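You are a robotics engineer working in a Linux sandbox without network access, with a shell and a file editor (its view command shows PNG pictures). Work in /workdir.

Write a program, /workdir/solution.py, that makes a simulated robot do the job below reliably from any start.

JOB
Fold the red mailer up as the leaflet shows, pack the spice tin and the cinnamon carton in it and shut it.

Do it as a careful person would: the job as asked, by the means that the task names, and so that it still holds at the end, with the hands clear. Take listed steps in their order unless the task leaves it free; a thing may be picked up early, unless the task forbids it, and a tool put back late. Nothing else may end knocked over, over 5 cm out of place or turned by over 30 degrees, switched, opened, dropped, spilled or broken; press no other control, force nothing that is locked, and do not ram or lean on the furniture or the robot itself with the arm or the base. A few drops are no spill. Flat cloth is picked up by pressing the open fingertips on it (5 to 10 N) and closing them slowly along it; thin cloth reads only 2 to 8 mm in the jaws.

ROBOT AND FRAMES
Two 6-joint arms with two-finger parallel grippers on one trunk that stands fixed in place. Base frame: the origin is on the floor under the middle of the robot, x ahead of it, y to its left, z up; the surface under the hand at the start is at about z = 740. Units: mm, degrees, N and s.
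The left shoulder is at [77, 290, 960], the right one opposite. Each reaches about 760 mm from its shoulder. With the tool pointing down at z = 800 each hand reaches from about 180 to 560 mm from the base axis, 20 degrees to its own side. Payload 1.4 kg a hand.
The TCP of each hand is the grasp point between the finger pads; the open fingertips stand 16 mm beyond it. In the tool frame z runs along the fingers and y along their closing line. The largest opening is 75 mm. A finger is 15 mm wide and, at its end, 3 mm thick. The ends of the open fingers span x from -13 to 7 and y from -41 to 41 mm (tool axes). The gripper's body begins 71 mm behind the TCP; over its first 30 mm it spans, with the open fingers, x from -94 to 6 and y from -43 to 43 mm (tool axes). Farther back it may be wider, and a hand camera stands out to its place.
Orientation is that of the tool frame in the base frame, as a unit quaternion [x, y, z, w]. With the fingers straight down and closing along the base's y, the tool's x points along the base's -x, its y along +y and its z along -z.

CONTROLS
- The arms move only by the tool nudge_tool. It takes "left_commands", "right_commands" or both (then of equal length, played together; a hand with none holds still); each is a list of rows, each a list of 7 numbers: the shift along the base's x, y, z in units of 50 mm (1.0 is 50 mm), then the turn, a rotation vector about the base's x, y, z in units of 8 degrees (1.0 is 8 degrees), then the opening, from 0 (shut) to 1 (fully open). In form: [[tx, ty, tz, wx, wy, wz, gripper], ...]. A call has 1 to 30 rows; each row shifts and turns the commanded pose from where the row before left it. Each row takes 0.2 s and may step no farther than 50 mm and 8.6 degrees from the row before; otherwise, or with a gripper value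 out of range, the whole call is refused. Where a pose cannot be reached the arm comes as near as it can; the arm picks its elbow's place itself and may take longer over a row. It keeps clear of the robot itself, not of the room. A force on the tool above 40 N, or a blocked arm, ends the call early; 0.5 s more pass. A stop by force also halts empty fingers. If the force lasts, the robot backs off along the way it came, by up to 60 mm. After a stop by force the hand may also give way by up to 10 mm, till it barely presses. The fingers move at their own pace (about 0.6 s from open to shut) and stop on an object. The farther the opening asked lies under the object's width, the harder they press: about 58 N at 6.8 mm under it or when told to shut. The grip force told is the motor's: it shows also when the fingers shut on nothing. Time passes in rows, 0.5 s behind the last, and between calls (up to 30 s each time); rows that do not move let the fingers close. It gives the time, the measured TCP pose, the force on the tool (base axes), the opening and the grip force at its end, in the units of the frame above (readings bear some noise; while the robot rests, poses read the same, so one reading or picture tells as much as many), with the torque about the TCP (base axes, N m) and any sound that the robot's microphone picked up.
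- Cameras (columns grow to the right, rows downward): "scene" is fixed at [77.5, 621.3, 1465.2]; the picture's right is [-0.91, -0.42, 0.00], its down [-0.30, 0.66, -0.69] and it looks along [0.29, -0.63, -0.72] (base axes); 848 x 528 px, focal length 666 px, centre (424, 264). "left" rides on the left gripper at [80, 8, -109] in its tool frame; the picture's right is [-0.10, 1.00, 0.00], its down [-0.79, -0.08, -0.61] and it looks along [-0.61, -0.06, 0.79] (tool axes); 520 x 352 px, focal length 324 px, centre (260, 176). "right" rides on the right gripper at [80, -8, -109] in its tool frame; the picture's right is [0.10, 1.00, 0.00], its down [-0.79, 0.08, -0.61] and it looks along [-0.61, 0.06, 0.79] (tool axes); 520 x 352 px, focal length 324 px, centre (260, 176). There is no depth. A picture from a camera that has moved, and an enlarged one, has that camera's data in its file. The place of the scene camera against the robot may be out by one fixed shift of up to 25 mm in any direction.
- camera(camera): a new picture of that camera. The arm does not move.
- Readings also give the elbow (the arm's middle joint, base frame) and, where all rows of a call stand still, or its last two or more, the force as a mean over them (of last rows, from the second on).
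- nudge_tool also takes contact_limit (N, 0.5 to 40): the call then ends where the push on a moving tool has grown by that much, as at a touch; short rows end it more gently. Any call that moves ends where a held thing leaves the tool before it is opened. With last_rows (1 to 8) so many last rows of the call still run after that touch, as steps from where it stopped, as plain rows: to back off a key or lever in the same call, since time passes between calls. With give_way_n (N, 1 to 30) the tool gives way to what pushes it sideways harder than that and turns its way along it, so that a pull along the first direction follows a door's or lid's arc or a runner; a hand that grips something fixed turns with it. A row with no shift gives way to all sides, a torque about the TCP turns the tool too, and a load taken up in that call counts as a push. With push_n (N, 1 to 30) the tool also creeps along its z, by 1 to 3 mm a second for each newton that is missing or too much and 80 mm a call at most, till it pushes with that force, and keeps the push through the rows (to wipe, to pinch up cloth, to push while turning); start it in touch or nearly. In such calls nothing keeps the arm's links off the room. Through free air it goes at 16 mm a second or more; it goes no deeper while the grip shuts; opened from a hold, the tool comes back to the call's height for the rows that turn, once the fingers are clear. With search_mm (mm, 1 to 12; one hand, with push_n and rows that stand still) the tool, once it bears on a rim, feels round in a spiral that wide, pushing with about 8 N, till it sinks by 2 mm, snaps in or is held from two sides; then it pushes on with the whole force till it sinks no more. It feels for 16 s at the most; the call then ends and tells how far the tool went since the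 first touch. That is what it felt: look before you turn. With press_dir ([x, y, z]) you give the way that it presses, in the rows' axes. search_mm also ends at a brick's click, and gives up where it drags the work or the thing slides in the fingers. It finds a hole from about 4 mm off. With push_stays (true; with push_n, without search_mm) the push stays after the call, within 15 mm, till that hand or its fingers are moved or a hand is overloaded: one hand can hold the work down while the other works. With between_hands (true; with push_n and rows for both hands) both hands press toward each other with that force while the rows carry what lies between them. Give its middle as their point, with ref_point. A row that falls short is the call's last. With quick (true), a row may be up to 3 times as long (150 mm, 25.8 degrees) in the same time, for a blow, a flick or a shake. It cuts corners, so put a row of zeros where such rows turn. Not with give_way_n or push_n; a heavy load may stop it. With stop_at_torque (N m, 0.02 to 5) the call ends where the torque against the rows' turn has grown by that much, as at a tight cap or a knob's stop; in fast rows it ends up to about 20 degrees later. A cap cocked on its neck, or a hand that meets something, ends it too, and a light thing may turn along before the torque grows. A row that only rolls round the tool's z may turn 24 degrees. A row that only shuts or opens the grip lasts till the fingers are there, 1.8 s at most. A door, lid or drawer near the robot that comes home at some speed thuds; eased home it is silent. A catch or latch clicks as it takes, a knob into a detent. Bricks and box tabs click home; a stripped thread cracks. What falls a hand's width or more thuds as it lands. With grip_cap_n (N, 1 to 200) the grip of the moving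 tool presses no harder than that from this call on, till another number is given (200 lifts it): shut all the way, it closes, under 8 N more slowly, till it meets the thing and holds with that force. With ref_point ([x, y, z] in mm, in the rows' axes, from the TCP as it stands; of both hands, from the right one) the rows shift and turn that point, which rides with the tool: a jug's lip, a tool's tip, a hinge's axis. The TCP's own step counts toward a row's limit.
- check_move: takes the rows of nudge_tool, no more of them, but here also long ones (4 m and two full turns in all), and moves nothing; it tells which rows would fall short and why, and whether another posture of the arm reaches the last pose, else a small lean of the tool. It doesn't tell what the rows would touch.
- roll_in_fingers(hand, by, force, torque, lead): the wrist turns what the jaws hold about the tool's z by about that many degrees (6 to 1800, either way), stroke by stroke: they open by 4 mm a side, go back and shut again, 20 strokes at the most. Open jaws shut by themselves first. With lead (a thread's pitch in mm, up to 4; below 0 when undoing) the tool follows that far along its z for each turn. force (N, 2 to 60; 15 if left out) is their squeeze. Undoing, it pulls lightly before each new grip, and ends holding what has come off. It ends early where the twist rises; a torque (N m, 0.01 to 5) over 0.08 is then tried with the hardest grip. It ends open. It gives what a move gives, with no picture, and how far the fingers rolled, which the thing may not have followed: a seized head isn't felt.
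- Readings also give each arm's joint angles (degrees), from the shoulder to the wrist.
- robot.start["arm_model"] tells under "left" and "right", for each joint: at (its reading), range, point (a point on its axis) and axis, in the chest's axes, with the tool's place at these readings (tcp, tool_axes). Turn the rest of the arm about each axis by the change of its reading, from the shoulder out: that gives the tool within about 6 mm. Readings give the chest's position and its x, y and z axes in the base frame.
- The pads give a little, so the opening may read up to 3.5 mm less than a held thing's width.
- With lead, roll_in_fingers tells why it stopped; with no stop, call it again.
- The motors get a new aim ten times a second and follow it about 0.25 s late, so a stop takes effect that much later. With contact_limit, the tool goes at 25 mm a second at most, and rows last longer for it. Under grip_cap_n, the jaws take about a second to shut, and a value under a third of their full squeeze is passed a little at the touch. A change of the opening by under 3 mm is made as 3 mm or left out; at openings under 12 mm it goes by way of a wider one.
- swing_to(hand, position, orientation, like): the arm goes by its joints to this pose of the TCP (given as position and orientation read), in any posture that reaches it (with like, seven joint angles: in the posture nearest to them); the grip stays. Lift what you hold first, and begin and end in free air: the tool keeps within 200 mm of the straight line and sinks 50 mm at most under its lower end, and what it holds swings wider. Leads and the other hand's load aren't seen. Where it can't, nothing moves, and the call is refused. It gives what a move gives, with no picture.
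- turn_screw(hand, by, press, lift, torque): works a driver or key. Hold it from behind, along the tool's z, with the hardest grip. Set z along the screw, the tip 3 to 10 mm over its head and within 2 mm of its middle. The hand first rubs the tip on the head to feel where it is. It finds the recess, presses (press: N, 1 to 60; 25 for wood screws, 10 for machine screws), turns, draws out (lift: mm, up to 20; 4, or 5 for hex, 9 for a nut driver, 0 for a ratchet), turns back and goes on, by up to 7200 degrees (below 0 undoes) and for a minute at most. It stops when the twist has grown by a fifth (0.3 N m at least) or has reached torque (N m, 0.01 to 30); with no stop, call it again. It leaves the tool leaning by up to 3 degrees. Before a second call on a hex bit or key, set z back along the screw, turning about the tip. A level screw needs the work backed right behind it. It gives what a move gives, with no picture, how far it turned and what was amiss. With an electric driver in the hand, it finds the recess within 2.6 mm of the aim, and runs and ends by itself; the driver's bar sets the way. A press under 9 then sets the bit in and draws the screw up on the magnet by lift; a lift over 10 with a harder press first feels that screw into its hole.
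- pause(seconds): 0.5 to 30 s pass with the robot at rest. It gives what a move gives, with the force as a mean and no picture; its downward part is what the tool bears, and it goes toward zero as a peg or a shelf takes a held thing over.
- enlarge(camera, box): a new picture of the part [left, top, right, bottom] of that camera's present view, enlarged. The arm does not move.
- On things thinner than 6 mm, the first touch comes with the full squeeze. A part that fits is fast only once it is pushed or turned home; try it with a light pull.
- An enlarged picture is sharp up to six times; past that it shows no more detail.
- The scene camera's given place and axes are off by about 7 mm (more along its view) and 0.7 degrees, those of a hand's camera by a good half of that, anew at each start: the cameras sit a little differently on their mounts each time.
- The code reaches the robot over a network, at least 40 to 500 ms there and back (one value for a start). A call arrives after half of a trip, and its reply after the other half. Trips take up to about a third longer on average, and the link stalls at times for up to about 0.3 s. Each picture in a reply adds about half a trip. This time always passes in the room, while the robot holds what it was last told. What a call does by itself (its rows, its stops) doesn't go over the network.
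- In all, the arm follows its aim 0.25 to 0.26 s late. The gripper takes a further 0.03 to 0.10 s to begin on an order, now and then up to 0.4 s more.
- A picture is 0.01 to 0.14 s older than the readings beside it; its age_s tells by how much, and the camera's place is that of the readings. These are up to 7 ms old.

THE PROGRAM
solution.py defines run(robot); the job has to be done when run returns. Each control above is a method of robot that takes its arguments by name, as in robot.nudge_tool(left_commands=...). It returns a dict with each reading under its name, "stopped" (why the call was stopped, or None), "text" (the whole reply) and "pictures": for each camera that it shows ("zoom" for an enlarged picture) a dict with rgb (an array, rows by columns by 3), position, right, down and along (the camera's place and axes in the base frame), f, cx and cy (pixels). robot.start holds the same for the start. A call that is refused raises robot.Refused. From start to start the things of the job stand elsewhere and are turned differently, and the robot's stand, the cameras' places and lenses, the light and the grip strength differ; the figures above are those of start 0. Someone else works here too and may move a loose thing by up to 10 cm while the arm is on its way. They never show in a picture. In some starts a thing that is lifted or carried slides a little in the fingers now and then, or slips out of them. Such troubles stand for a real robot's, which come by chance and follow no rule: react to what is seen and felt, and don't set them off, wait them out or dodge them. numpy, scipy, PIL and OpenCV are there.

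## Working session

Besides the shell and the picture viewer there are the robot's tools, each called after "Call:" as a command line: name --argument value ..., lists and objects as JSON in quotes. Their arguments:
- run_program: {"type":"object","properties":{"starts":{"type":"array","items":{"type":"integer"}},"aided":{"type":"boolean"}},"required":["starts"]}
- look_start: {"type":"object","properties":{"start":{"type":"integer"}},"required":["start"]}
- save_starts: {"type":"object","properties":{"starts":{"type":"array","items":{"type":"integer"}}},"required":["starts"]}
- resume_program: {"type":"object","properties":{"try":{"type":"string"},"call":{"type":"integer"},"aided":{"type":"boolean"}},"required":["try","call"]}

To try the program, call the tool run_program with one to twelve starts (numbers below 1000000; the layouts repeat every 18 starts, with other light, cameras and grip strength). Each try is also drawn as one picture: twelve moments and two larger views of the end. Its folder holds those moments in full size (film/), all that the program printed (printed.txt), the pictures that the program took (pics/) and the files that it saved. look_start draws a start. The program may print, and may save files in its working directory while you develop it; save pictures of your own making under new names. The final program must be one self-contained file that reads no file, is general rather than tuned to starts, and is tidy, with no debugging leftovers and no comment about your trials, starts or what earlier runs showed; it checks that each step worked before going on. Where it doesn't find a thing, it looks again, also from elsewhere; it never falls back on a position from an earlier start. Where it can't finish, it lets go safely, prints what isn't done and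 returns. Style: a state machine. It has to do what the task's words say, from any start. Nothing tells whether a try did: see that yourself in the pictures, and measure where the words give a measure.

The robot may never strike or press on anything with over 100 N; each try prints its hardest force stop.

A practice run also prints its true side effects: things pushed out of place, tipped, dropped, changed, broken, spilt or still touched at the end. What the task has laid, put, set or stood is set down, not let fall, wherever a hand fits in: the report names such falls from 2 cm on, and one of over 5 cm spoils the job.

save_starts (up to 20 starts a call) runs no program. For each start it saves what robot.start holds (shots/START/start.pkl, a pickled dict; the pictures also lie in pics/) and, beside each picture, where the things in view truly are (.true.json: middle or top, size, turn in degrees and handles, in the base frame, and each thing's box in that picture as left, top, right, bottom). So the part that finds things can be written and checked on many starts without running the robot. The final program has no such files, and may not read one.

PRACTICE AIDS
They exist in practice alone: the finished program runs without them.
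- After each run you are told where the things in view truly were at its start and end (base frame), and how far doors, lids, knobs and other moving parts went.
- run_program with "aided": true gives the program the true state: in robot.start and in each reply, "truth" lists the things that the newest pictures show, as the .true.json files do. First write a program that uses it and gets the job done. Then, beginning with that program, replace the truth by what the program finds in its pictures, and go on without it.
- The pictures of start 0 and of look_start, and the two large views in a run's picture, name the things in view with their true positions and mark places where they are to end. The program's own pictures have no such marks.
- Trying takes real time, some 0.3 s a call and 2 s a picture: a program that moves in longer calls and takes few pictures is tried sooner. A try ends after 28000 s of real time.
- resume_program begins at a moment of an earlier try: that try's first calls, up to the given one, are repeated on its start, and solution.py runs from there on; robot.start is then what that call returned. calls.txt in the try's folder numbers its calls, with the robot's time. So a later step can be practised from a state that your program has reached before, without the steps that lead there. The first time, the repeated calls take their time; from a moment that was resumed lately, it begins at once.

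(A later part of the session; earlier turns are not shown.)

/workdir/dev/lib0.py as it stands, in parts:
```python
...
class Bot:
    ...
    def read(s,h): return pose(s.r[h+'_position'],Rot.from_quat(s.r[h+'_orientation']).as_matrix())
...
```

Call:
run_program --starts '[0,3,4,8]' --aided true

```text
start 0: the program ran to its end; ended at 112 s after 84 calls; force stops 0; side effects: none; picture: runs/014_start0/film.png
truly, at the start (base frame, mm): red mailer middle [329.0, -13.0, 741.0], turned -80.0 degrees; spice tin middle [394.0, 370.0, 750.0], turned -121.0 degrees; red mailer inside top [333.0, -12.0, 743.0], turned -80.0 degrees; cinnamon carton middle [460.0, -387.0, 750.0], turned -71.0 degrees; red mailer left outer wall middle [307.0, 116.0, 741.0], turned to -0.0 degrees (shut 90.0, open 0.0); red mailer left wall top middle [301.0, 152.0, 741.0], turned to 0.0 degrees (shut 90.0, open 0.0); red mailer left inner wall middle [295.0, 186.0, 741.0], turned to 0.0 degrees (shut 90.0, open 0.0); red mailer left back ear middle [398.0, 122.0, 741.0], turned to 0.0 degrees (shut 90.0, open 0.0); red mailer left front ear middle [220.0, 92.0, 741.0], turned to -0.0 degrees (shut 90.0, open 0.0); red mailer right outer wall middle [351.0, -142.0, 741.0], turned to -0.0 degrees (shut 90.0, open 0.0); red mailer right front ear middle [260.0, -148.0, 741.0], turned to -0.0 degrees (shut 90.0, open 0.0); red mailer right wall top middle [357.0, -177.0, 741.0], turned to 0.0 degrees (shut 90.0, open 0.0); red mailer right inner wall middle [363.0, -212.0, 741.0], turned to 0.0 degrees (shut 90.0, open 0.0); red mailer front wall middle [239.0, -28.0, 741.0], turned to 0.0 degrees (shut 90.0, open 0.0); red mailer back wall middle [420.0, 2.0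, 741.0], turned to -0.0 degrees (shut 90.0, open 0.0); red mailer right back ear middle [438.0, -117.0, 741.0], turned to 0.0 degrees (shut 90.0, open 0.0)
truly, at the end (base frame, mm): red mailer middle [329.0, -13.0, 741.0], turned -80.0 degrees; spice tin middle [394.0, 370.0, 750.0], turned -121.0 degrees; red mailer inside top [333.0, -12.0, 743.0], turned -80.0 degrees; cinnamon carton middle [460.0, -387.0, 750.0], turned -71.0 degrees; red mailer right inner wall middle [363.0, -212.0, 741.0], turned to 0.0 degrees (shut 90.0, open 0.0); red mailer left inner wall middle [295.0, 186.0, 741.0], turned to 0.0 degrees (shut 90.0, open 0.0); red mailer right wall top middle [357.0, -177.0, 741.0], turned to 0.0 degrees (shut 90.0, open 0.0); red mailer left wall top middle [301.0, 152.0, 741.0], turned to 0.0 degrees (shut 90.0, open 0.0); red mailer right outer wall middle [351.0, -142.0, 741.0], turned to -0.0 degrees (shut 90.0, open 0.0); red mailer right front ear middle [260.0, -148.0, 741.0], turned to -0.0 degrees (shut 90.0, open 0.0); red mailer left outer wall middle [307.0, 116.0, 741.0], turned to -0.0 degrees (shut 90.0, open 0.0); red mailer left back ear middle [398.0, 122.0, 741.0], turned to 0.0 degrees (shut 90.0, open 0.0); red mailer right back ear middle [438.0, -117.0, 741.0], turned to 0.0 degrees (shut 90.0, open 0.0); red mailer left lid wing middle [490.0, 127.0, 741.0], turned to 0.0 degrees (shut 90.0, open 0.0); red mailer left front ear middle [220.0, 92.0, 741.0], turned to -0.0 degrees (shut 90.0, open 0.0)
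truly, parts that move: red mailer left outer wall turns from 90 (shut) to 0 (open) degrees: -0 at the start, -0 to -0 on the way, -0 at the end; red mailer left wall top turns from 90 (shut) to 0 (open) degrees: 0 at the start, 0 to 0 on the way, 0 at the end; red mailer left inner wall turns from 90 (shut) to 0 (open) degrees: 0 at the start, 0 to 0 on the way, 0 at the end; red mailer left back ear turns from 90 (shut) to 0 (open) degrees: 0 at the start, 0 to 0 on the way, 0 at the end; red mailer left front ear turns from 90 (shut) to 0 (open) degrees: -0 at the start, -0 to -0 on the way, -0 at the end; red mailer right outer wall turns from 90 (shut) to 0 (open) degrees: -0 at the start, -0 to -0 on the way, -0 at the end; red mailer right front ear turns from 90 (shut) to 0 (open) degrees: -0 at the start, -0 to -0 on the way, -0 at the end; red mailer right wall top turns from 90 (shut) to 0 (open) degrees: 0 at the start, 0 to 0 on the way, 0 at the end
  6 left p[ 92.6  43.1 153.2] err[1.5 0.5 5.3] F[-1.   1.5  1.4] w75 [329 -13 741 -80 t0] 
  9 left p[ 51.9  74.2 149.7] err[ 0.1 -2.4 -4.8] F[ 2.8 -1.  -1.4] w75 [329 -13 741 -80 t0] 
 12 left p[ 15.5  69.7 102.8] err[-0.7 -1.1 -3.6] F[ 3.6 -1.3 -0.7] w0 [329 -13 741 -80 t0] 
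 15 left p[-13.  186.2 148.5] err[ 0.2  1.3 -2.2] F[ 2.4 -0.8 -0.3] w38 [329 -13 741 -80 t0] 
 18 left p[-11.   79.  142.4] err[ 1.6  1.4 -2.4] F[ 2.6 -0.1 -0.7] w75 [329 -13 741 -80 t0] 
 21 left p[ 52.3 192.8  90.2] err[-2.  -2.5 -4.5] F[ 3.3 -0.5  0.3] w75 [329 -13 741 -80 t0] 
 24 left p[38.8 47.7 99.7] err[ 1.5  2.4 -5.4] F[ 2.6 -0.5 -0.2] w0 [329 -13 741 -80 t0] 
 27 left p[ 2.4 69.5 67.5] err[-0.4  0.6 -4.3] F[ 2.6 -1.6 -0.7] w38 [329 -13 741 -80 t0] 
 30 left p[ 24.2 178.9 131. ] err[-4.5 -1.6 -6.5] F[-0.8 -0.8 -2.2] w75 [329 -13 741 -80 t0] 
 33 left p[-42.7  65.1 150.7] err[ 1.1 -1.5 -0.5] F[-3.   2.5 -0.4] w75 [329 -13 741 -80 t0] 
 36 left p[ 17.3 104.3 133.5] err[-1.5 -1.7 -3.2] F[ 2.3 -3.1  0. ] w0 [329 -13 741 -80 t0] 
 39 left p[ 53.1  13.7 119.5] err[ 1.5 -0.8 -6.3] F[ 3.5 -1.1 -0.7] w38 [329 -13 741 -80 t0] 
 47 right p[  -1.7 -108.3  124.9] err[1.2 0.6 5.5] F[1.5 0.3 1.6] w75 [329 -13 741 -80 t0] 
 50 right p[ 20.  -67.8  97.3] err[-3.   0.8  0.7] F[-3.3 -1.6  0.8] w75 [329 -13 741 -80 t0] 
 53 right p[ -47.  -100.7  115.9] err[-2.4 -0.5 -4.5] F[ 2.7 -0.2 -1. ] w0 [329 -13 741 -80 t0] 
 56 right p[ 24.7 -39.7 128.8] err[-2.5 -0.1  2.3] F[-2.7 -2.3 -1. ] w38 [329 -13 741 -80 t0] 
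 59 right p[ 44.1 -94.5 119.9] err[-0.8 -1.3 -6. ] F[4.1 1.7 0.2] w75 [329 -13 741 -80 t0] 
 62 right p[-37.3 -28.2 138.2] err[ 1.3 -2.  -2.4] F[ 2.6  0.9 -0.6] w75 [329 -13 741 -80 t0] 
 65 right p[ 58.8  22.5 159.1] err[0.3 0.3 1.7] F[-2.8 -3.3 -0.2] w0 [329 -13 741 -80 t0] 
 68 right p[-27.9 -99.7 103.3] err[ 0.3  1.3 -5.4] F[3.5 0.8 0.1] w38 [329 -13 741 -80 t0] 
 71 right p[ 10.5 -37.8 131.6] err[-0.  -0.1  2.4] F[-2.  -2.1  0.7] w75 [329 -13 741 -80 t0] 
 74 right p[ -38.  -153.6  120.8] err[ 1.4 -0.6  0.1] F[1.4 0.8 0.5] w75 [329 -13 741 -80 t0] 
 77 right p[-41.6 -41.2 115.5] err[-0.3 -2.6 -3. ] F[ 3.2 -0.5 -1.3] w0 [329 -13 741 -80 t0] 
 80 right p[   0.8 -106.7  113.3] err[-3.3 -0.2 -1. ] F[1.1 0.1 0.1] w38 [329 -13 741 -80 t0]

start 3: the program ran to its end; ended at 112 s after 84 calls; force stops 0; side effects: none; picture: runs/014_start3/film.png
truly, at the start (base frame, mm): red mailer middle [373.0, 64.0, 741.0], turned -92.0 degrees; spice tin middle [556.0, 281.0, 750.0], turned -125.0 degrees; red mailer inside top [377.0, 64.0, 743.0], turned -92.0 degrees; cinnamon carton middle [507.0, -249.0, 750.0], turned 164.0 degrees; red mailer left wall top middle [381.0, 231.0, 741.0], turned to 0.0 degrees (shut 90.0, open 0.0); red mailer left outer wall middle [379.0, 195.0, 741.0], turned to -0.0 degrees (shut 90.0, open 0.0); red mailer left inner wall middle [382.0, 266.0, 741.0], turned to 0.0 degrees (shut 90.0, open 0.0); red mailer left front ear middle [289.0, 189.0, 741.0], turned to -0.0 degrees (shut 90.0, open 0.0); red mailer left back ear middle [469.0, 181.0, 741.0], turned to 0.0 degrees (shut 90.0, open 0.0); red mailer right front ear middle [278.0, -53.0, 741.0], turned to -0.0 degrees (shut 90.0, open 0.0); red mailer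 front wall middle [282.0, 68.0, 741.0], turned to 0.0 degrees (shut 90.0, open 0.0); red mailer right wall top middle [366.0, -103.0, 741.0], turned to 0.0 degrees (shut 90.0, open 0.0); red mailer right outer wall middle [368.0, -67.0, 741.0], turned to -0.0 degrees (shut 90.0, open 0.0); red mailer right inner wall middle [365.0, -138.0, 741.0], turned to 0.0 degrees (shut 90.0, open 0.0); red mailer back wall middle [465.0, 60.0, 741.0], turned to -0.0 degrees (shut 90.0, open 0.0); red mailer left lid wing middle [560.0, 167.0, 741.0], turned to 0.0 degrees (shut 90.0, open 0.0)
truly, at the end (base frame, mm): red mailer middle [373.0, 64.0, 741.0], turned -92.0 degrees; spice tin middle [556.0, 281.0, 750.0], turned -125.0 degrees; red mailer inside top [377.0, 64.0, 743.0], turned -92.0 degrees; cinnamon carton middle [507.0, -249.0, 750.0], turned 164.0 degrees; red mailer left inner wall middle [382.0, 266.0, 741.0], turned to 0.0 degrees (shut 90.0, open 0.0); red mailer left wall top middle [381.0, 231.0, 741.0], turned to 0.0 degrees (shut 90.0, open 0.0); red mailer left outer wall middle [379.0, 195.0, 741.0], turned to -0.0 degrees (shut 90.0, open 0.0); red mailer left front ear middle [289.0, 189.0, 741.0], turned to -0.0 degrees (shut 90.0, open 0.0); red mailer left back ear middle [469.0, 181.0, 741.0], turned to 0.0 degrees (shut 90.0, open 0.0); red mailer right inner wall middle [365.0, -138.0, 741.0], turned to 0.0 degrees (shut 90.0, open 0.0); red mailer right wall top middle [366.0, -103.0, 741.0], turned to 0.0 degrees (shut 90.0, open 0.0); red mailer left lid wing middle [560.0, 167.0, 741.0], turned to 0.0 degrees (shut 90.0, open 0.0); red mailer right outer wall middle [368.0, -67.0, 741.0], turned to -0.0 degrees (shut 90.0, open 0.0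); red mailer front wall middle [282.0, 68.0, 741.0], turned to 0.0 degrees (shut 90.0, open 0.0); red mailer right front ear middle [278.0, -53.0, 741.0], turned to -0.0 degrees (shut 90.0, open 0.0); red mailer right back ear middle [458.0, -61.0, 741.0], turned to 0.0 degrees (shut 90.0, open 0.0)
truly, parts that move: red mailer left wall top turns from 90 (shut) to 0 (open) degrees: 0 at the start, 0 to 0 on the way, 0 at the end; red mailer left outer wall turns from 90 (shut) to 0 (open) degrees: -0 at the start, -0 to -0 on the way, -0 at the end; red mailer left inner wall turns from 90 (shut) to 0 (open) degrees: 0 at the start, 0 to 0 on the way, 0 at the end; red mailer left front ear turns from 90 (shut) to 0 (open) degrees: -0 at the start, -0 to -0 on the way, -0 at the end; red mailer left back ear turns from 90 (shut) to 0 (open) degrees: 0 at the start, 0 to 0 on the way, 0 at the end; red mailer right front ear turns from 90 (shut) to 0 (open) degrees: -0 at the start, -0 to -0 on the way, -0 at the end; red mailer front wall turns from 90 (shut) to 0 (open) degrees: 0 at the start, 0 to 0 on the way, 0 at the end; red mailer right wall top turns from 90 (shut) to 0 (open) degrees: 0 at the start, 0 to 0 on the way, 0 at the end
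  6 left p[105.   39.9 150. ] err[-1.7  0.9  2.1] F[-5.2  2.  -0.2] w75 [373 64 741 -92 t0] 
  9 left p[ 57.9  75.9 150. ] err[ 2.1  0.4 -4.5] F[ 1.2 -0.5  0.1] w75 [373 64 741 -92 t0] 
 12 left p[  7.5  58.6 103. ] err[ 1.3  0.6 -3.4] F[ 3.9 -0.3 -0.2] w0 [373 64 741 -92 t0] 
 15 left p[-23.5  79.2  85.6] err[ 1.6  1.1 -3.5] F[ 2.2 -0.2 -0.5] w38 [373 64 741 -92 t0] 
 18 left p[-36.8 176.5 152.1] err[ 0.1 -1.   1.4] F[-3.1 -0.5  0.6] w75 [373 64 741 -92 t0] 
 21 left p[ -8.7  74.7 142.2] err[ 0.7  0.7 -2.6] F[ 3.4 -0.5 -1.1] w75 [373 64 741 -92 t0] 
 24 left p[ 30.5 189.1  91.9] err[-1.1 -2.2 -2.8] F[ 3.9 -0.6 -0.4] w0 [373 64 741 -92 t0] 
 27 left p[39.6 50.7 99.3] err[ 0.7  1.3 -5.8] F[ 2.9 -0.1 -1.2] w38 [373 64 741 -92 t0] 
 30 left p[-3.  51.9 67.5] err[ 0.1 -1.1 -4.3] F[ 2.3 -2.5 -0.2] w75 [373 64 741 -92 t0] 
 33 left p[ 17.5 158.5 136.8] err[ 0.2 -2.2 -0.7] F[-3.   0.1 -1.4] w75 [373 64 741 -92 t0] 
 36 left p[-50.7  55.1 153.2] err[ 3.3 -0.3  2. ] F[-0.7  0.9  0.8] w0 [373 64 741 -92 t0] 
 39 left p[-29.  -87.6 147.8] err[ 1.8 -0.4  1.1] F[-2.1  2.3  0.4] w38 [373 64 741 -92 t0] 
 47 right p[ 61.  -78.2  77. ] err[-0.6 -2.5  3.9] F[-3.2 -4.   0.7] w75 [373 64 741 -92 t0] 
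 50 right p[ -63.5 -179.4  127.3] err[ 0.9  1.7 -2.7] F[ 1.8  2.9 -0.4] w75 [373 64 741 -92 t0] 
 53 right p[  13.3 -162.6   98.5] err[-1.   2.9  1. ] F[1.9 1.7 0.1] w0 [373 64 741 -92 t0] 
 56 right p[ -41.8 -150.   155. ] err[-1.6  1.5 -3.3] F[3.2 0.9 0.5] w38 [373 64 741 -92 t0] 
 59 right p[ -35.7 -107.3  116.7] err[-0.9 -0.2 -3.7] F[ 3.1 -0.5 -0.8] w75 [373 64 741 -92 t0] 
 62 right p[ 33.1 -55.4 131.2] err[-0.   2.7  4.7] F[-3.  -3.  -0.4] w75 [373 64 741 -92 t0] 
 65 right p[-41.5 -34.3 136.4] err[ 0.1  0.4 -4.2] F[ 3.3  0.2 -0.3] w0 [373 64 741 -92 t0] 
 68 right p[ -30.7 -103.7  105. ] err[-0.7  0.5 -3.7] F[ 2.9  0.2 -0.5] w38 [373 64 741 -92 t0] 
 71 right p[ 13.6 -56.9 134.2] err[-0.4  2.3  5. ] F[-3.6 -4.3 -0.5] w75 [373 64 741 -92 t0] 
 74 right p[ -24.6 -159.5  119.7] err[-0.8  2.3 -1. ] F[ 3.6  1.6 -0.2] w75 [373 64 741 -92 t0] 
 77 right p[-34.  -55.5 116.3] err[-0.5 -0.7 -2.2] F[ 4.4  0.7 -0.7] w0 [373 64 741 -92 t0] 
 80 right p[  22.4 -117.8  114.1] err[-0.4  2.  -0.2] F[3.2 2.3 0.3] w38 [373 64 741 -92 t0]

start 4: the program ran to its end; ended at 94 s after 84 calls; force stops 0; side effects: none; picture: runs/014_start4/film.png
truly, at the start (base frame, mm): red mailer middle [432.0, 31.0, 741.0], turned -79.0 degrees; spice tin middle [591.0, 270.0, 750.0], turned 146.0 degrees; red mailer inside top [436.0, 32.0, 743.0], turned -79.0 degrees; cinnamon carton middle [561.0, -371.0, 750.0], turned 145.0 degrees; red mailer left inner wall middle [394.0, 229.0, 741.0], turned to 0.0 degrees (shut 90.0, open 0.0); red mailer left wall top middle [401.0, 195.0, 741.0], turned to 0.0 degrees (shut 90.0, open 0.0); red mailer left outer wall middle [407.0, 159.0, 741.0], turned to -0.0 degrees (shut 90.0, open 0.0); red mailer right inner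 wall middle [471.0, -168.0, 741.0], turned to 0.0 degrees (shut 90.0, open 0.0); red mailer left front ear middle [321.0, 133.0, 741.0], turned to -0.0 degrees (shut 90.0, open 0.0)
truly, at the end (base frame, mm): red mailer middle [432.0, 31.0, 741.0], turned -79.0 degrees; spice tin middle [591.0, 270.0, 750.0], turned 146.0 degrees; red mailer inside top [436.0, 32.0, 743.0], turned -79.0 degrees; cinnamon carton middle [561.0, -371.0, 750.0], turned 145.0 degrees; red mailer left inner wall middle [394.0, 229.0, 741.0], turned to 0.0 degrees (shut 90.0, open 0.0); red mailer left wall top middle [401.0, 195.0, 741.0], turned to 0.0 degrees (shut 90.0, open 0.0); red mailer left outer wall middle [407.0, 159.0, 741.0], turned to -0.0 degrees (shut 90.0, open 0.0); red mailer left front ear middle [321.0, 133.0, 741.0], turned to -0.0 degrees (shut 90.0, open 0.0); red mailer right inner wall middle [471.0, -168.0, 741.0], turned to 0.0 degrees (shut 90.0, open 0.0); red mailer left back ear middle [498.0, 167.0, 741.0], turned to 0.0 degrees (shut 90.0, open 0.0); red mailer right front ear middle [367.0, -105.0, 741.0], turned to -0.0 degrees (shut 90.0, open 0.0); red mailer right wall top middle [464.0, -133.0, 741.0], turned to 0.0 degrees (shut 90.0, open 0.0); red mailer right outer wall middle [457.0, -98.0, 741.0], turned to -0.0 degrees (shut 90.0, open 0.0); red mailer left lid wing middle [590.0, 175.0, 741.0], turned to 0.0 degrees (shut 90.0, open 0.0)
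truly, parts that move: red mailer left inner wall turns from 90 (shut) to 0 (open) degrees: 0 at the start, 0 to 0 on the way, 0 at the end; red mailer left wall top turns from 90 (shut) to 0 (open) degrees: 0 at the start, 0 to 0 on the way, 0 at the end; red mailer left outer wall turns from 90 (shut) to 0 (open) degrees: -0 at the start, -0 to -0 on the way, -0 at the end; red mailer right inner wall turns from 90 (shut) to 0 (open) degrees: 0 at the start, 0 to 0 on the way, 0 at the end; red mailer left front ear turns from 90 (shut) to 0 (open) degrees: -0 at the start, -0 to -0 on the way, -0 at the end; red mailer left back ear turns from 90 (shut) to 0 (open) degrees: 0 at the start, 0 to 0 on the way, 0 at the end; red mailer right front ear turns from 90 (shut) to 0 (open) degrees: -0 at the start, -0 to -0 on the way, -0 at the end; red mailer right wall top turns from 90 (shut) to 0 (open) degrees: 0 at the start, 0 to 0 on the way, 0 at the end
  6 left p[ 16.   70.8 109.9] err[-1.2 -1.   3.5] F[-4.9  0.9 -0.4] w75 [432 31 741 -79 t0] 
  9 left p[-14.6  99.4  84.9] err[ 0.3 -0.5 -4.2] F[ 3.  -0.7 -0.9] w75 [432 31 741 -79 t0] 
 12 left p[-12.2 183.3 153.4] err[-0.5 -2.1  2.7] F[-4.6  0.7  0.3] w0 [432 31 741 -79 t0] 
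 15 left p[-12.2  81.4 140.5] err[ 0.3  3.3 -4.3] F[ 2.8  0.1 -0.7] w38 [432 31 741 -79 t0] 
 18 left p[ 52.9 194.2  89.9] err[-3.5 -1.5 -4.8] F[ 2.8 -0.4 -1. ] w75 [432 31 741 -79 t0] 
 21 left p[133.2 198.2  90. ] err[-4.  -5.3 -5.3] F[ 2.8 -0.2 -0.2] w75 [432 31 741 -79 t0] 
 24 left p[ 2.1 70.9 68.1] err[-1.3  0.6 -3.7] F[0.4 0.9 0.8] w0 [432 31 741 -79 t0] 
 27 left p[ 25.9 180.8 134.1] err[-4.1 -1.1 -3.4] F[ 0.1 -0.6 -0.7] w38 [432 31 741 -79 t0] 
 30 left p[-45.3  67.1 155.9] err[-2.6 -1.   4.7] F[-2.   1.8  0.3] w75 [432 31 741 -79 t0] 
 33 left p[-51.1 -76.  151.8] err[-1.1 -0.7  5.1] F[-3.6  3.8 -0.2] w75 [432 31 741 -79 t0] 
 36 left p[-93.5  70.1 101.2] err[-2.8 -1.8 -2.3] F[ 1.5 -1.6 -0.2] w0 [432 31 741 -79 t0] 
 39 left p[ 19.4 104.1 140.6] err[-0.9 -2.5  3.9] F[-3.9  1.5 -0.1] w38 [432 31 741 -79 t0] 
 47 right p[ -58.8 -156.6  118. ] err[1.6 1.5 2.6] F[-0.2  0.1  2.6] w75 [432 31 741 -79 t0] 
 50 right p[ 47.3 -72.8  79.3] err[1.4 1.2 6.2] F[-3.2 -3.5  1. ] w75 [432 31 741 -79 t0] 
 53 right p[ -79.  -161.8  126.8] err[ 1.6  2.  -3.2] F[3.7 1.6 0.4] w0 [432 31 741 -79 t0] 
 56 right p[-95.3  15.1 111.5] err[-3.6  0.1  2.7] F[-2.6 -2.6  0.6] w38 [432 31 741 -79 t0] 
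 59 right p[ -12.2 -154.7   92.7] err[-0.6  2.4 -4.8] F[ 2.7  1.1 -0.2] w75 [432 31 741 -79 t0] 
 62 right p[-46.2 -97.  113.3] err[-1.4  2.7 -7.1] F[ 1.8 -0.8 -1.3] w75 [432 31 741 -79 t0] 
 65 right p[-40.4 -23.8 133.5] err[-2.8  0.9 -7.1] F[ 0.3  0.3 -1.5] w0 [432 31 741 -79 t0] 
 68 right p[-25.4 -99.1 113.4] err[2.6 2.  4.7] F[-0.2 -0.8  1.9] w38 [432 31 741 -79 t0] 
 71 right p[-75.7   2.3  70.1] err[-3.3  0.5 -3.1] F[-0.8 -0.3 -0.9] w75 [432 31 741 -79 t0] 
 74 right p[-129.   -52.7   97.5] err[ 0.3  2.5 -4.7] F[ 1.6  2.3 -0.4] w75 [432 31 741 -79 t0] 
 77 right p[-41.  -34.4 119.7] err[-0.3  2.8  1.2] F[-3.4 -0.4  1.2] w0 [432 31 741 -79 t0] 
 80 right p[   1.5 -102.7  108. ] err[-1.7  2.9 -6.3] F[-0.8 -0.2 -0.5] w38 [432 31 741 -79 t0]

start 8: the program ran to its end; ended at 98 s after 84 calls; force stops 0; side effects: none; picture: runs/014_start8/film.png
truly, at the start (base frame, mm): red mailer middle [352.0, -23.0, 741.0], turned -55.0 degrees; spice tin middle [304.0, 250.0, 750.0], turned -39.0 degrees; red mailer inside top [355.0, -21.0, 743.0], turned -55.0 degrees; cinnamon carton middle [360.0, -345.0, 750.0], turned -44.0 degrees; red mailer right front ear middle [348.0, -174.0, 741.0], turned to -0.0 degrees (shut 90.0, open 0.0); red mailer front wall middle [277.0, -75.0, 741.0], turned to 0.0 degrees (shut 90.0, open 0.0); red mailer right outer wall middle [427.0, -130.0, 741.0], turned to -0.0 degrees (shut 90.0, open 0.0); red mailer right wall top middle [448.0, -159.0, 741.0], turned to 0.0 degrees (shut 90.0, open 0.0); red mailer left outer wall middle [277.0, 84.0, 741.0], turned to -0.0 degrees (shut 90.0, open 0.0); red mailer left wall top middle [256.0, 114.0, 741.0], turned to 0.0 degrees (shut 90.0, open 0.0);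 red mailer left inner wall middle [236.0, 143.0, 741.0], turned to 0.0 degrees (shut 90.0, open 0.0); red mailer left front ear middle [209.0, 25.0, 741.0], turned to -0.0 degrees (shut 90.0, open 0.0); red mailer right inner wall middle [468.0, -188.0, 741.0], turned to 0.0 degrees (shut 90.0, open 0.0); red mailer left back ear middle [356.0, 128.0, 741.0], turned to 0.0 degrees (shut 90.0, open 0.0); red mailer right back ear middle [496.0, -70.0, 741.0], turned to 0.0 degrees (shut 90.0, open 0.0); red mailer back wall middle [427.0, 30.0, 741.0], turned to -0.0 degrees (shut 90.0, open 0.0)
truly, at the end (base frame, mm): red mailer middle [352.0, -23.0, 741.0], turned -55.0 degrees; spice tin middle [304.0, 250.0, 750.0], turned -39.0 degrees; red mailer inside top [355.0, -21.0, 743.0], turned -55.0 degrees; cinnamon carton middle [360.0, -345.0, 750.0], turned -44.0 degrees; red mailer right front ear middle [348.0, -174.0, 741.0], turned to -0.0 degrees (shut 90.0, open 0.0); red mailer left lid wing middle [437.0, 173.0, 741.0], turned to 0.0 degrees (shut 90.0, open 0.0); red mailer right inner wall middle [468.0, -188.0, 741.0], turned to 0.0 degrees (shut 90.0, open 0.0); red mailer right wall top middle [448.0, -159.0, 741.0], turned to 0.0 degrees (shut 90.0, open 0.0); red mailer left back ear middle [356.0, 128.0, 741.0], turned to 0.0 degrees (shut 90.0, open 0.0); red mailer right outer wall middle [427.0, -130.0, 741.0], turned to -0.0 degrees (shut 90.0, open 0.0); red mailer left outer wall middle [277.0, 84.0, 741.0], turned to -0.0 degrees (shut 90.0, open 0.0); red mailer front wall middle [277.0, -75.0, 741.0], turned to 0.0 degrees (shut 90.0, open 0.0); red mailer tuck flap middle [571.0, 131.0, 741.0], turned to -0.0 degrees (shut 90.0,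 open 0.0); red mailer lid middle [501.0, 81.0, 741.0], turned to -0.0 degrees (shut 90.0, open 0.0)
truly, parts that move: red mailer right front ear turns from 90 (shut) to 0 (open) degrees: -0 at the start, -0 to -0 on the way, -0 at the end; red mailer front wall turns from 90 (shut) to 0 (open) degrees: 0 at the start, 0 to 0 on the way, 0 at the end; red mailer right outer wall turns from 90 (shut) to 0 (open) degrees: -0 at the start, -0 to -0 on the way, -0 at the end; red mailer right wall top turns from 90 (shut) to 0 (open) degrees: 0 at the start, 0 to 0 on the way, 0 at the end; red mailer left outer wall turns from 90 (shut) to 0 (open) degrees: -0 at the start, -0 to -0 on the way, -0 at the end; red mailer left wall top turns from 90 (shut) to 0 (open) degrees: 0 at the start, 0 to 0 on the way, 0 at the end; red mailer left inner wall turns from 90 (shut) to 0 (open) degrees: 0 at the start, 0 to 0 on the way, 0 at the end; red mailer left front ear turns from 90 (shut) to 0 (open) degrees: -0 at the start, -0 to -0 on the way, -0 at the end
  6 left p[ 65.8  59.1 152.6] err[3.3 0.6 4.7] F[0.5 0.4 1.6] w75 [352 -23 741 -55 t0] 
  9 left p[ 48.5  80.1 156.4] err[2.9 0.5 1.9] F[-1.1 -0.3  0.7] w75 [352 -23 741 -55 t0] 
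 12 left p[ 46.4  87.5 103.3] err[ 1.9 -0.2 -3.1] F[ 2.6 -1.2 -1. ] w0 [352 -23 741 -55 t0] 
 15 left p[ 40.  181.3 149.7] err[ 3.4 -0.8 -1. ] F[ 2.9 -1.1  0. ] w38 [352 -23 741 -55 t0] 
 18 left p[-14.5  89.  142.7] err[ 1.4  2.5 -2.1] F[ 2.  -1.2  0. ] w75 [352 -23 741 -55 t0] 
 21 left p[102.1 186.4  93.2] err[-0.1 -0.5 -1.5] F[ 3.4 -0.7 -1.4] w75 [352 -23 741 -55 t0] 
 24 left p[23.5 99.8 72. ] err[-3.   2.5  0.2] F[-2.3  2.5 -0.3] w0 [352 -23 741 -55 t0] 
 27 left p[ 64.1 208.9 136.1] err[-0.  -0.3 -1.4] F[ 1.5 -1.1  0.5] w38 [352 -23 741 -55 t0] 
 30 left p[-13.   84.1 153.7] err[1.3 2.7 2.5] F[-3.4  2.9 -0.7] w75 [352 -23 741 -55 t0] 
 33 left p[ 63.3 113.5 133.9] err[-2.4 -0.9 -2.8] F[ 3.4 -2.6 -0.3] w75 [352 -23 741 -55 t0] 
 36 left p[ 58.4  33.  123. ] err[-1.2  0.5 -2.8] F[ 2.9 -0.8 -0.6] w0 [352 -23 741 -55 t0] 
 39 left p[ 15.   36.8 101.6] err[-0.4 -1.6  2.9] F[-2.6  2.4 -0.3] w38 [352 -23 741 -55 t0] 
 47 right p[-56.9 -81.9 122. ] err[2.5 0.9 1.6] F[-0.1  0.7  0.4] w75 [352 -23 741 -55 t0] 
 50 right p[ 26.4   0.8 128.5] err[-1.5  0.8  2. ] F[-4.4 -2.5 -0.3] w75 [352 -23 741 -55 t0] 
 53 right p[ 12.8 -63.2 120.1] err[ 0.1 -0.8 -5.8] F[ 4.3  2.6 -0.2] w0 [352 -23 741 -55 t0] 
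 56 right p[-27.6 -10.2 136.5] err[-2.1 -0.5 -4.1] F[ 4.   0.5 -0.6] w38 [352 -23 741 -55 t0] 
 59 right p[ 95.4  14.2 160.8] err[-0.2 -2.1  3.4] F[-5.3 -2.8 -1.5] w75 [352 -23 741 -55 t0] 
 62 right p[-23.6 -97.9 107.3] err[ 1.1 -2.3 -1.4] F[0.5 0.6 0.4] w75 [352 -23 741 -55 t0] 
 65 right p[ 17.1   6.2 135.5] err[-0.2 -0.6  6.3] F[-3.1 -3.2 -0.5] w0 [352 -23 741 -55 t0] 
 68 right p[ -65.8 -125.8  124.7] err[-1.  -1.8  4. ] F[-4.2 -0.1  0.5] w38 [352 -23 741 -55 t0] 
 71 right p[-47.5  -4.  116.8] err[-1.3 -3.1 -1.7] F[ 1.5  1.  -1.7] w75 [352 -23 741 -55 t0] 
 74 right p[-24.9 -70.  116.1] err[-0.3 -0.4  1.8] F[-0.1 -0.5 -0.4] w75 [352 -23 741 -55 t0] 
 77 right p[  57.2 -129.1   87.5] err[-1.  -0.4  2.7] F[-4.2 -2.4  0.4] w0 [352 -23 741 -55 t0] 
 80 right p[73.9 14.  92.2] err[-1.2 -2.5 -6.9] F[ 2.9  2.3 -0.2] w38 [352 -23 741 -55 t0]
```

```bash
cd /workdir; python3 dev/mont.py 014_start8 left 0:9 3 560
```

```text
runs/014_start8 9
```

View /workdir/pics/m.png

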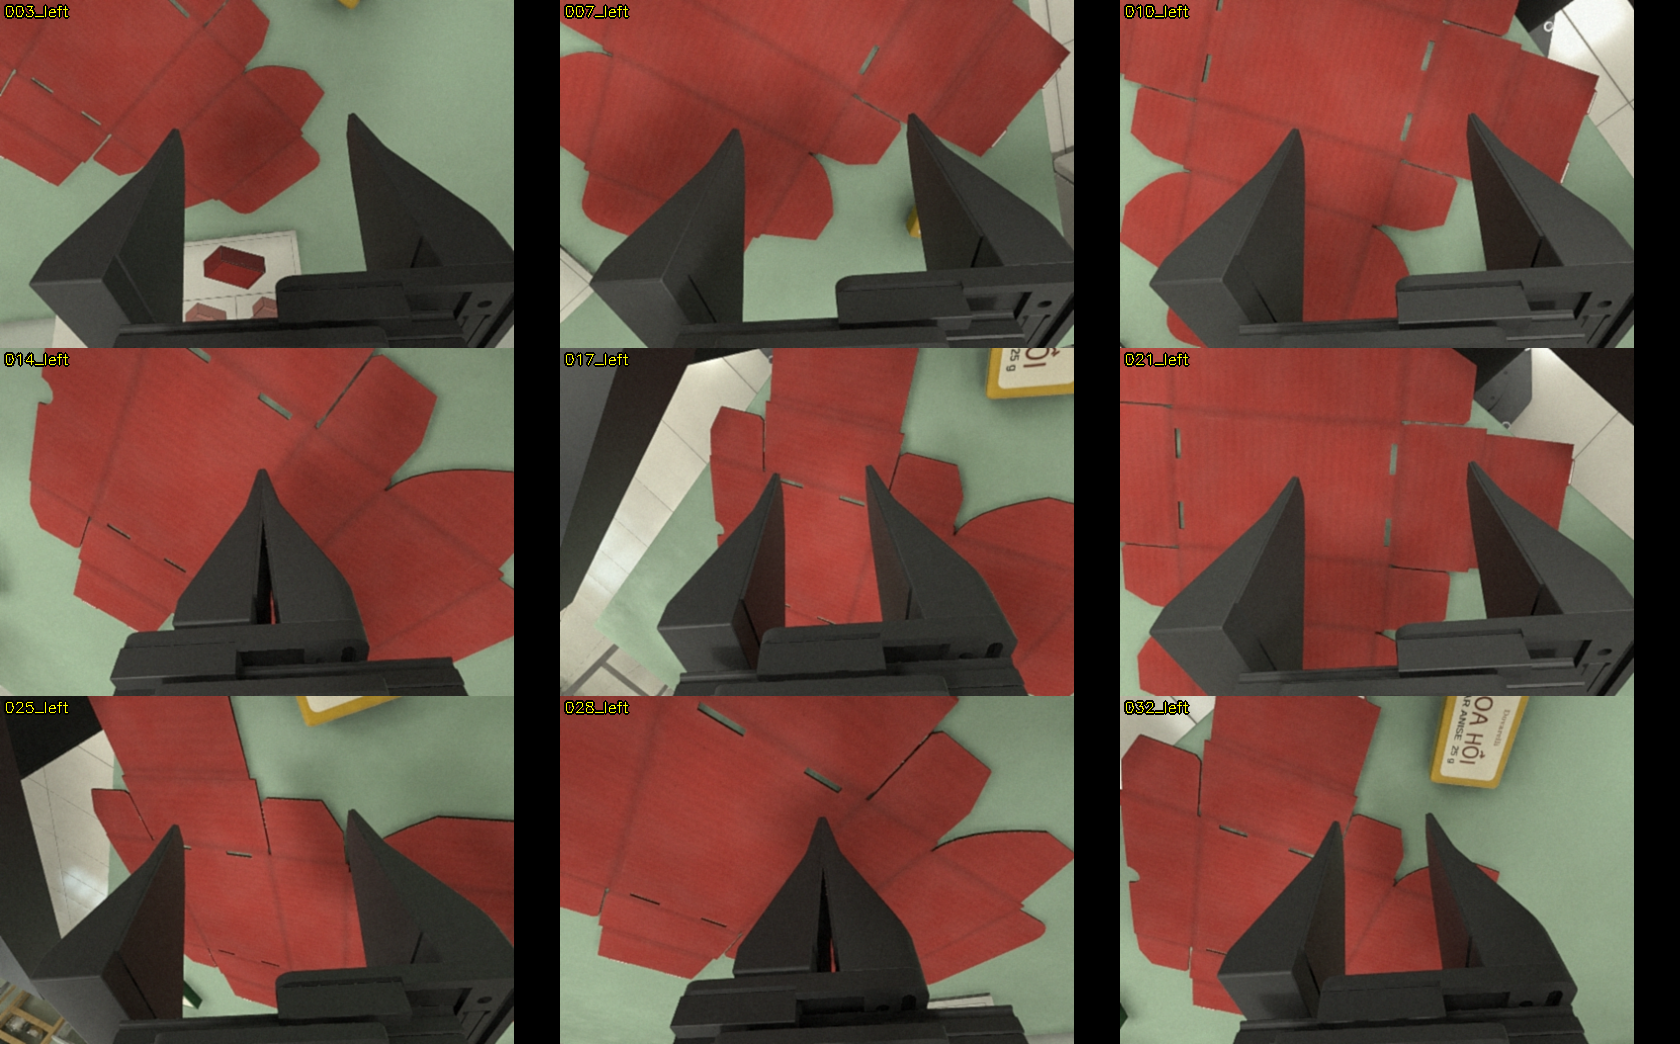

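```bash
mkdir -p /workdir/src; cd /workdir; cat > src/a_geometry.py <<'E'
import cv2
import numpy as np
from scipy.spatial.transform import Rotation

# ---------------------------------------------------------------- geometry (mm, degrees)

X, Y, Z = np.eye(3)
TABLE = 740.0
HANDS = ("left", "right")
SIGN = {"left": 1, "right": -1}
OTHER = {"left": "right", "right": "left"}


def vec(*values):
    return np.array(values, float)


def unit(v):
    return np.asarray(v, float) / np.linalg.norm(v)


def sin(degrees):
    return np.sin(np.radians(degrees))


def cos(degrees):
    return np.cos(np.radians(degrees))


def rot(axis, degrees):
    return cv2.Rodrigues(np.asarray(axis, float) * np.radians(degrees))[0]


def turn_between(a, b):
    """Rotation vector, in degrees, that turns pose a into pose b."""
    return Rotation.from_matrix(b[:3, :3] @ a[:3, :3].T).as_rotvec(degrees=True)


def pose(position=(0, 0, 0), rotation=np.eye(3)):
    T = np.eye(4)
    T[:3, :3], T[:3, 3] = rotation, position
    return T


def inv(T):
    return pose(-T[:3, 3] @ T[:3, :3], T[:3, :3].T)


def apply(T, points):
    return np.asarray(points, float) @ T[:3, :3].T + T[:3, 3]


def about(point, axis, degrees):
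    R = rot(axis, degrees)
    return pose(point - R @ point, R)


def twist(six):
    return pose(six[:3], rot(six[3:], 1.0))


def frame(z, x):
    z = unit(z)
    x = unit(x - z * np.dot(x, z))
    return np.column_stack([x, np.cross(z, x), z])


def blend(a, b, share):
    return pose(a[:3, 3] + share * (b[:3, 3] - a[:3, 3]), rot(turn_between(a, b), share) @ a[:3, :3])


DOWN = frame(-Z, -X)

# ---------------------------------------------------------------- the arms

JOINT_LOW = vec(-148, -88, 2, -88, 2, -118)
JOINT_HIGH = vec(173, 118, 175, 88, 178, 118)
UPPER_ARM, FOREARM, WRIST_LINK = 264.0, 252.24, 73.9


def arm_posture(hand, T):
    """For a tool pose: the room left to the nearest limit, and a point on and the axis of each joint."""
    mirror = vec(1, SIGN[hand], 1)
    x, z = T[:3, 0] * mirror, T[:3, 2] * mirror
    base = vec(60, 300, 960)
    wrist = T[:3, 3] * mirror - 166.5 * z - 44 * x
    out = unit((wrist - base) * vec(1, 1, 0))
    across = vec(-out[1], out[0], 0)
    link = unit(z - (z @ across) * across)
    normal = np.cross(link, across)
    shoulder, fore_end = base + 20 * out, wrist - WRIST_LINK * link
    r, h = (fore_end - shoulder) @ out, (fore_end - shoulder)[2]
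    bend = np.arccos(np.clip((r * r + h * h - UPPER_ARM ** 2 - FOREARM ** 2) / (2 * UPPER_ARM * FOREARM), -1, 1))
    lift = np.arctan2(r, h) - np.arctan2(FOREARM * np.sin(bend), UPPER_ARM + FOREARM * np.cos(bend))
    elbow = shoulder + UPPER_ARM * (np.sin(lift) * out + np.cos(lift) * Z)
    pitch = np.arctan2(link @ out, link[2]) % (2 * np.pi)
    bend += np.radians(13.76)
    angles = np.degrees([-np.arctan2(out[1], out[0]), lift, bend, pitch - lift - bend,
                         np.arccos(-z @ across), np.arctan2(np.cross(normal, x) @ z, -normal @ x)])
    room = min((angles - JOINT_LOW).min(), (JOINT_HIGH - angles).min(), (505 - np.hypot(r, h)) / 2)
    points = np.array([base, shoulder, elbow, fore_end, wrist, wrist]) * mirror
    axes = np.array([-Z, across, across, across, normal, -z]) * mirror * SIGN[hand]
    return room, points, axes, angles


# ---------------------------------------------------------------- the mailer
# Its frame lies on the table under the middle of the floor: u toward the lid, v to the left.

CARD = 2.8
HALF_DEPTH, HALF_WIDTH, HEIGHT, LID = 59.0, 98.3, 65.0, 114.5


def mirrored(half):
    return half + [(u, -v) for u, v in half[::-1] if v]


def blank_panels():
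    """name: (parent, a point of its crease, its direction away from the crease, its outline), all when flat."""
    panels = {
        "floor": (None, (0, 0), (0, 0), mirrored([(59, 98.3), (-59, 98.3)])),
        "front": ("floor", (-59, 0), (-1, 0), mirrored([(-59, 95.5), (-124, 95.5), (-124, 10), (-117, 7), (-114, 0)])),
        "back": ("floor", (59, 0), (1, 0), mirrored([(124, 95.5), (59, 95.5)])),
        "lid": ("back", (124, 0), (1, 0), mirrored([(238.5, 87.8), (124, 87.8)])),
        "tuck": ("lid", (238.5, 0), (1, 0),
                 mirrored([(296.5, 59), (294.7, 68.2), (289.5, 76), (281.7, 81.2), (272.5, 83), (238.5, 83)])),
    }
    ear = [(121.3, 95), (119.3, 125.5), (106, 150.2), (65.3, 150.2), (62, 146.7), (62, 95)]
    wing = [(231.3, 87), (211.8, 143.3), (174.5, 143.3), (160, 134.5), (148.7, 124.8), (138.5, 114.5),
            (131, 105), (127.5, 96), (127.5, 87)]
    for side, s in SIGN.items():
        for name, parent, v, outline in (
                ("front ear", "front", 95, [(-u, v) for u, v in ear]),
                ("back ear", "back", 95, ear),
                ("wing", "lid", 87, wing),
                ("outer", "floor", 98.3, [(60.2, 98.3), (60.2, 163.4), (-60.2, 163.4), (-60.2, 98.3)]),
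                ("top", side + " outer", 163.4, [(56, 163.4), (56, 170.2), (-56, 170.2), (-56, 163.4)]),
                ("inner", side + " top", 170.2, [(56, 170.2), (52.7, 233.3), (-52.7, 233.3), (-56, 170.2)])):
            panels[f"{side} {name}"] = (parent, (0, s * v), (0, s), [(a, s * b) for a, b in outline])
    return {name: (parent, vec(*crease, CARD / 2), vec(*away, 0), np.array(outline, float))
            for name, (parent, crease, away, outline) in panels.items()}


PANELS = blank_panels()
CREASES = [name for name in PANELS if name != "floor"]
CREASE_AXIS = {name: np.cross(PANELS[name][2], Z) for name in CREASES}


def panel_poses(angles):
    """Where each panel's flat coordinates lie in the mailer's frame when it is folded by these angles."""
    poses = {"floor": np.eye(4)}
    for name in CREASES:
        parent, crease = PANELS[name][:2]
        poses[name] = poses[parent] @ about(crease, CREASE_AXIS[name], angles.get(name, 0.0))
    return poses


def slab(outline, low, high):
    return np.array([[(u, v, z) for u, v in outline] for z in (low, high)], float)


SLABS = {name: slab(panel[3], 0, CARD) for name, panel in PANELS.items()}
E
cat > dev/pnp.py <<'E'
import pickle,glob,sys,time
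exec(open('src/a_geometry.py').read())
np.set_printoptions(precision=2,suppress=True,linewidth=200)
from scipy.optimize import least_squares
def rim(step=4):
    P=[];T=[]
    for n,(par,cr,aw,o) in PANELS.items():
        for a,b in zip(o,np.roll(o,-1,0)):
            L=np.linalg.norm(b-a);k=int(L/step)
            for i in range(k):
                for z in(0,CARD): P.append([*(a+(b-a)*(i+.5)/k),z]);T.append([*((b-a)/L),0])
    return np.array(P),np.array(T)
RP,RT=rim()
def pr(c,C,P):
    d=(P-C[:3,3])@C[:3,:3];return np.stack([c['cx']+c['f']*d[...,0]/d[...,2],c['cy']+c['f']*d[...,1]/d[...,2]],-1)
def sample(im,q):
    q=(q-0.5).astype(np.float32);return cv2.remap(im,q[...,0],q[...,1],cv2.INTER_LINEAR,borderMode=cv2.BORDER_CONSTANT,borderValue=0)
def pnp(c,C):
    rgb=c['rgb'].astype(np.float32);H,W=rgb.shape[:2]
    for rng in(25,16,10,5,3,3):
        m=np.zeros((H*3,W*3),np.uint8)
        for n in PANELS:
            for f in SLABS[n]: cv2.fillPoly(m,[np.round((pr(c,C,f)*3-.5)*16).astype(np.int32)],255,shift=4)
        q=pr(c,C,RP);t=pr(c,C,RP+RT)-q;t/=np.linalg.norm(t,axis=1)[:,None];n=t[:,::-1]*[1,-1]
        mm=sample(m,3*(q[:,None]+n[:,None]*np.array([-4,-2.5,-.6,.6,2.5,4])[:,None]))>127
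        a=~mm[:,3:].any(1)&mm[:,1:3].all(1);b_=~mm[:,:3].any(1)&mm[:,3:5].all(1);n[b_]*=-1
        # keep the outer one of top/bottom
        oth=q[np.arange(len(q))^1];k=(a|b_)&(((q-oth)*n).sum(1)>=0)
        q,n,P=q[k],n[k],RP[k]
        s=np.arange(-rng-3,rng+3.01,.5);v=sample(rgb,q[:,None]+s[:,None]*n[:,None])
        G=v[...,1];red=(v[...,0]-G)/(v[...,0]+G+10)
        ok=(red[:,:-12]>.2)&(red[:,12:]<.08)&(G[:,12:]>1.5*G[:,:-12]+15)
        g=np.where(ok,G[:,7:-5]-G[:,5:-7],0)*np.exp(-(s[6:-6]/rng)**2)
        j=g.argmax(1)+6;good=g.max(1)>2
        I=np.arange(len(q))[:,None];w=j[:,None]+np.arange(-4,5);d=np.maximum(G[I,w+1]-G[I,w-1],0)**2+1e-6
        off=(d*s[w]).sum(1)/d.sum(1)
        tg=(q+off[:,None]*n)[good];nn=n[good];PP=P[good]
        res=lambda x:np.r_[((pr(c,C@twist(x),PP)-tg)*nn).sum(1)+x[6],x[:3]*.02,x[6]]
        o=least_squares(lambda x:np.r_[((pr(c,C@twist(x[:6]),PP)-tg)*nn).sum(1)+BIAS,x[:3]*.02],np.zeros(6),loss='cauchy',f_scale=max(.4,rng/6),x_scale=[1,1,1,.2,.2,.2])
        C=C@twist(o.x)
    return C,o.jac[:-3].T@o.jac[:-3],PP,o.fun[:-3],nn,tg
BIAS=0
if __name__=='__main__':
  out={}
  for run in sorted(glob.glob('runs/014*')):
    L=pickle.load(open(run+'/log.pkl','rb'));D=[]
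    for i,x in enumerate(L):
        if x.get('cam') in HANDS:
            h=x['cam'];c=x['pic'];m=x['truth']['red mailer'];B=pose([*m['centre'][:2],740],rot(Z,m['yaw']+90))
            C0=pose(c['position'],np.c_[c['right'],c['down'],c['along']]);st=x['state']
            T=pose(st[h+'_position'],Rotation.from_quat(st[h+'_orientation']).as_matrix())
            C,Hh,PP,r,nn,tg=pnp(c,inv(B)@C0)
            D.append(dict(h=h,C=C,H=Hh,B=B,T=T,C0=C0,P=PP,r=r,nn=nn,tg=tg,cmd=x['cmd'][h],c={k:v for k,v in c.items() if k!='rgb'},w=st[h+'_gripper_width']))
            if run[-1]=='0':
                Tt=B@C@inv(C0)@T;print(h,len(r),np.median(abs(r)).round(2),np.mean(np.clip(r,-1,1)).round(2),Tt[:3,3]-T[:3,3],turn_between(T,Tt))
    out[run]=D
  pickle.dump(out,open('dev/pnp.pkl','wb'))
E
time python3 dev/pnp.py
```

```text
left 208 0.13 0.02 [-8.3  -1.85  2.9 ] [-2.24  0.13  2.49]
left 148 0.2 0.04 [ 2.27 -2.01  6.21] [-1.79  0.09  2.55]
left 181 0.2 0.02 [ 2.43 -1.06  8.32] [-1.93  0.11  2.51]
left 207 0.22 -0.02 [-6.82  2.27  4.73] [-1.37  0.73  2.73]
left 255 0.19 -0.01 [-6.6   2.32  3.07] [-1.5  -0.1   2.72]
left 149 0.2 -0.02 [ 1.78 -1.68  7.77] [-1.68  0.19  2.71]
left 198 0.12 0.01 [-7.01  5.55  2.66] [-1.56 -0.21  2.62]
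left 97 0.16 0.02 [5.27 1.41 9.47] [-1.51  0.51  2.35]
left 111 0.13 0.05 [-9.67  1.63  2.39] [-1.77  0.87  2.26]
left 186 0.15 -0.02 [-9.67  0.14  2.39] [-1.88  0.02  2.45]
left 184 0.26 -0.01 [-4.99 -0.14  5.58] [-1.34  0.5   2.68]
left 230 0.13 0.02 [-9.18  3.87  2.22] [-1.46  0.61  2.55]
left 110 0.15 -0.03 [-0.63  1.37 10.19] [-1.9   1.02  1.82]
left 206 0.12 0.01 [-7.65 -2.61  2.62] [-2.26  0.16  2.58]
right 206 0.17 0.02 [-3.66 -8.39  1.16] [-1.15 -0.77  3.56]
right 191 0.17 0.02 [ 8.78 -5.94  1.13] [-0.75 -1.15  3.25]
right 122 0.2 0.04 [ 0.71 -8.43  0.59] [-1.13 -1.28  3.75]
right 219 0.15 0.02 [-6.98 -4.45 -2.29] [-0.66 -2.71  3.22]
right 145 0.14 0.03 [-3.05 -9.45 -1.15] [-1.34 -1.44  3.25]
right 182 0.23 0.02 [ 5.94 -7.94 -0.77] [-0.62 -1.08  3.38]
right 177 0.23 0.11 [-8.11 -4.57 -1.71] [-1.41 -1.7   3.27]
right 176 0.17 0.01 [-8.83  0.09 -1.29] [-1.6  -0.95  3.48]
right 93 0.15 -0.09 [-8.4  -1.37 -0.  ] [-1.22 -1.7   3.26]
right 148 0.14 0.02 [-1.89 -9.52  0.19] [-1.41 -1.05  3.41]
right 227 0.27 -0.05 [ 3.81 -8.64 -2.14] [-0.19 -1.83  3.64]
right 175 0.19 -0.01 [-5.69 -8.84 -4.49] [-1.47 -2.23  2.86]
right 239 0.16 0.03 [ 4.72 -9.16 -0.41] [-1.05 -1.29  3.22]
right 204 0.15 0.03 [-4.13 -6.78  1.38] [-1.21 -0.73  3.77]
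real	0m5.799s
user	0m5.645s
sys	0m0.223s
```

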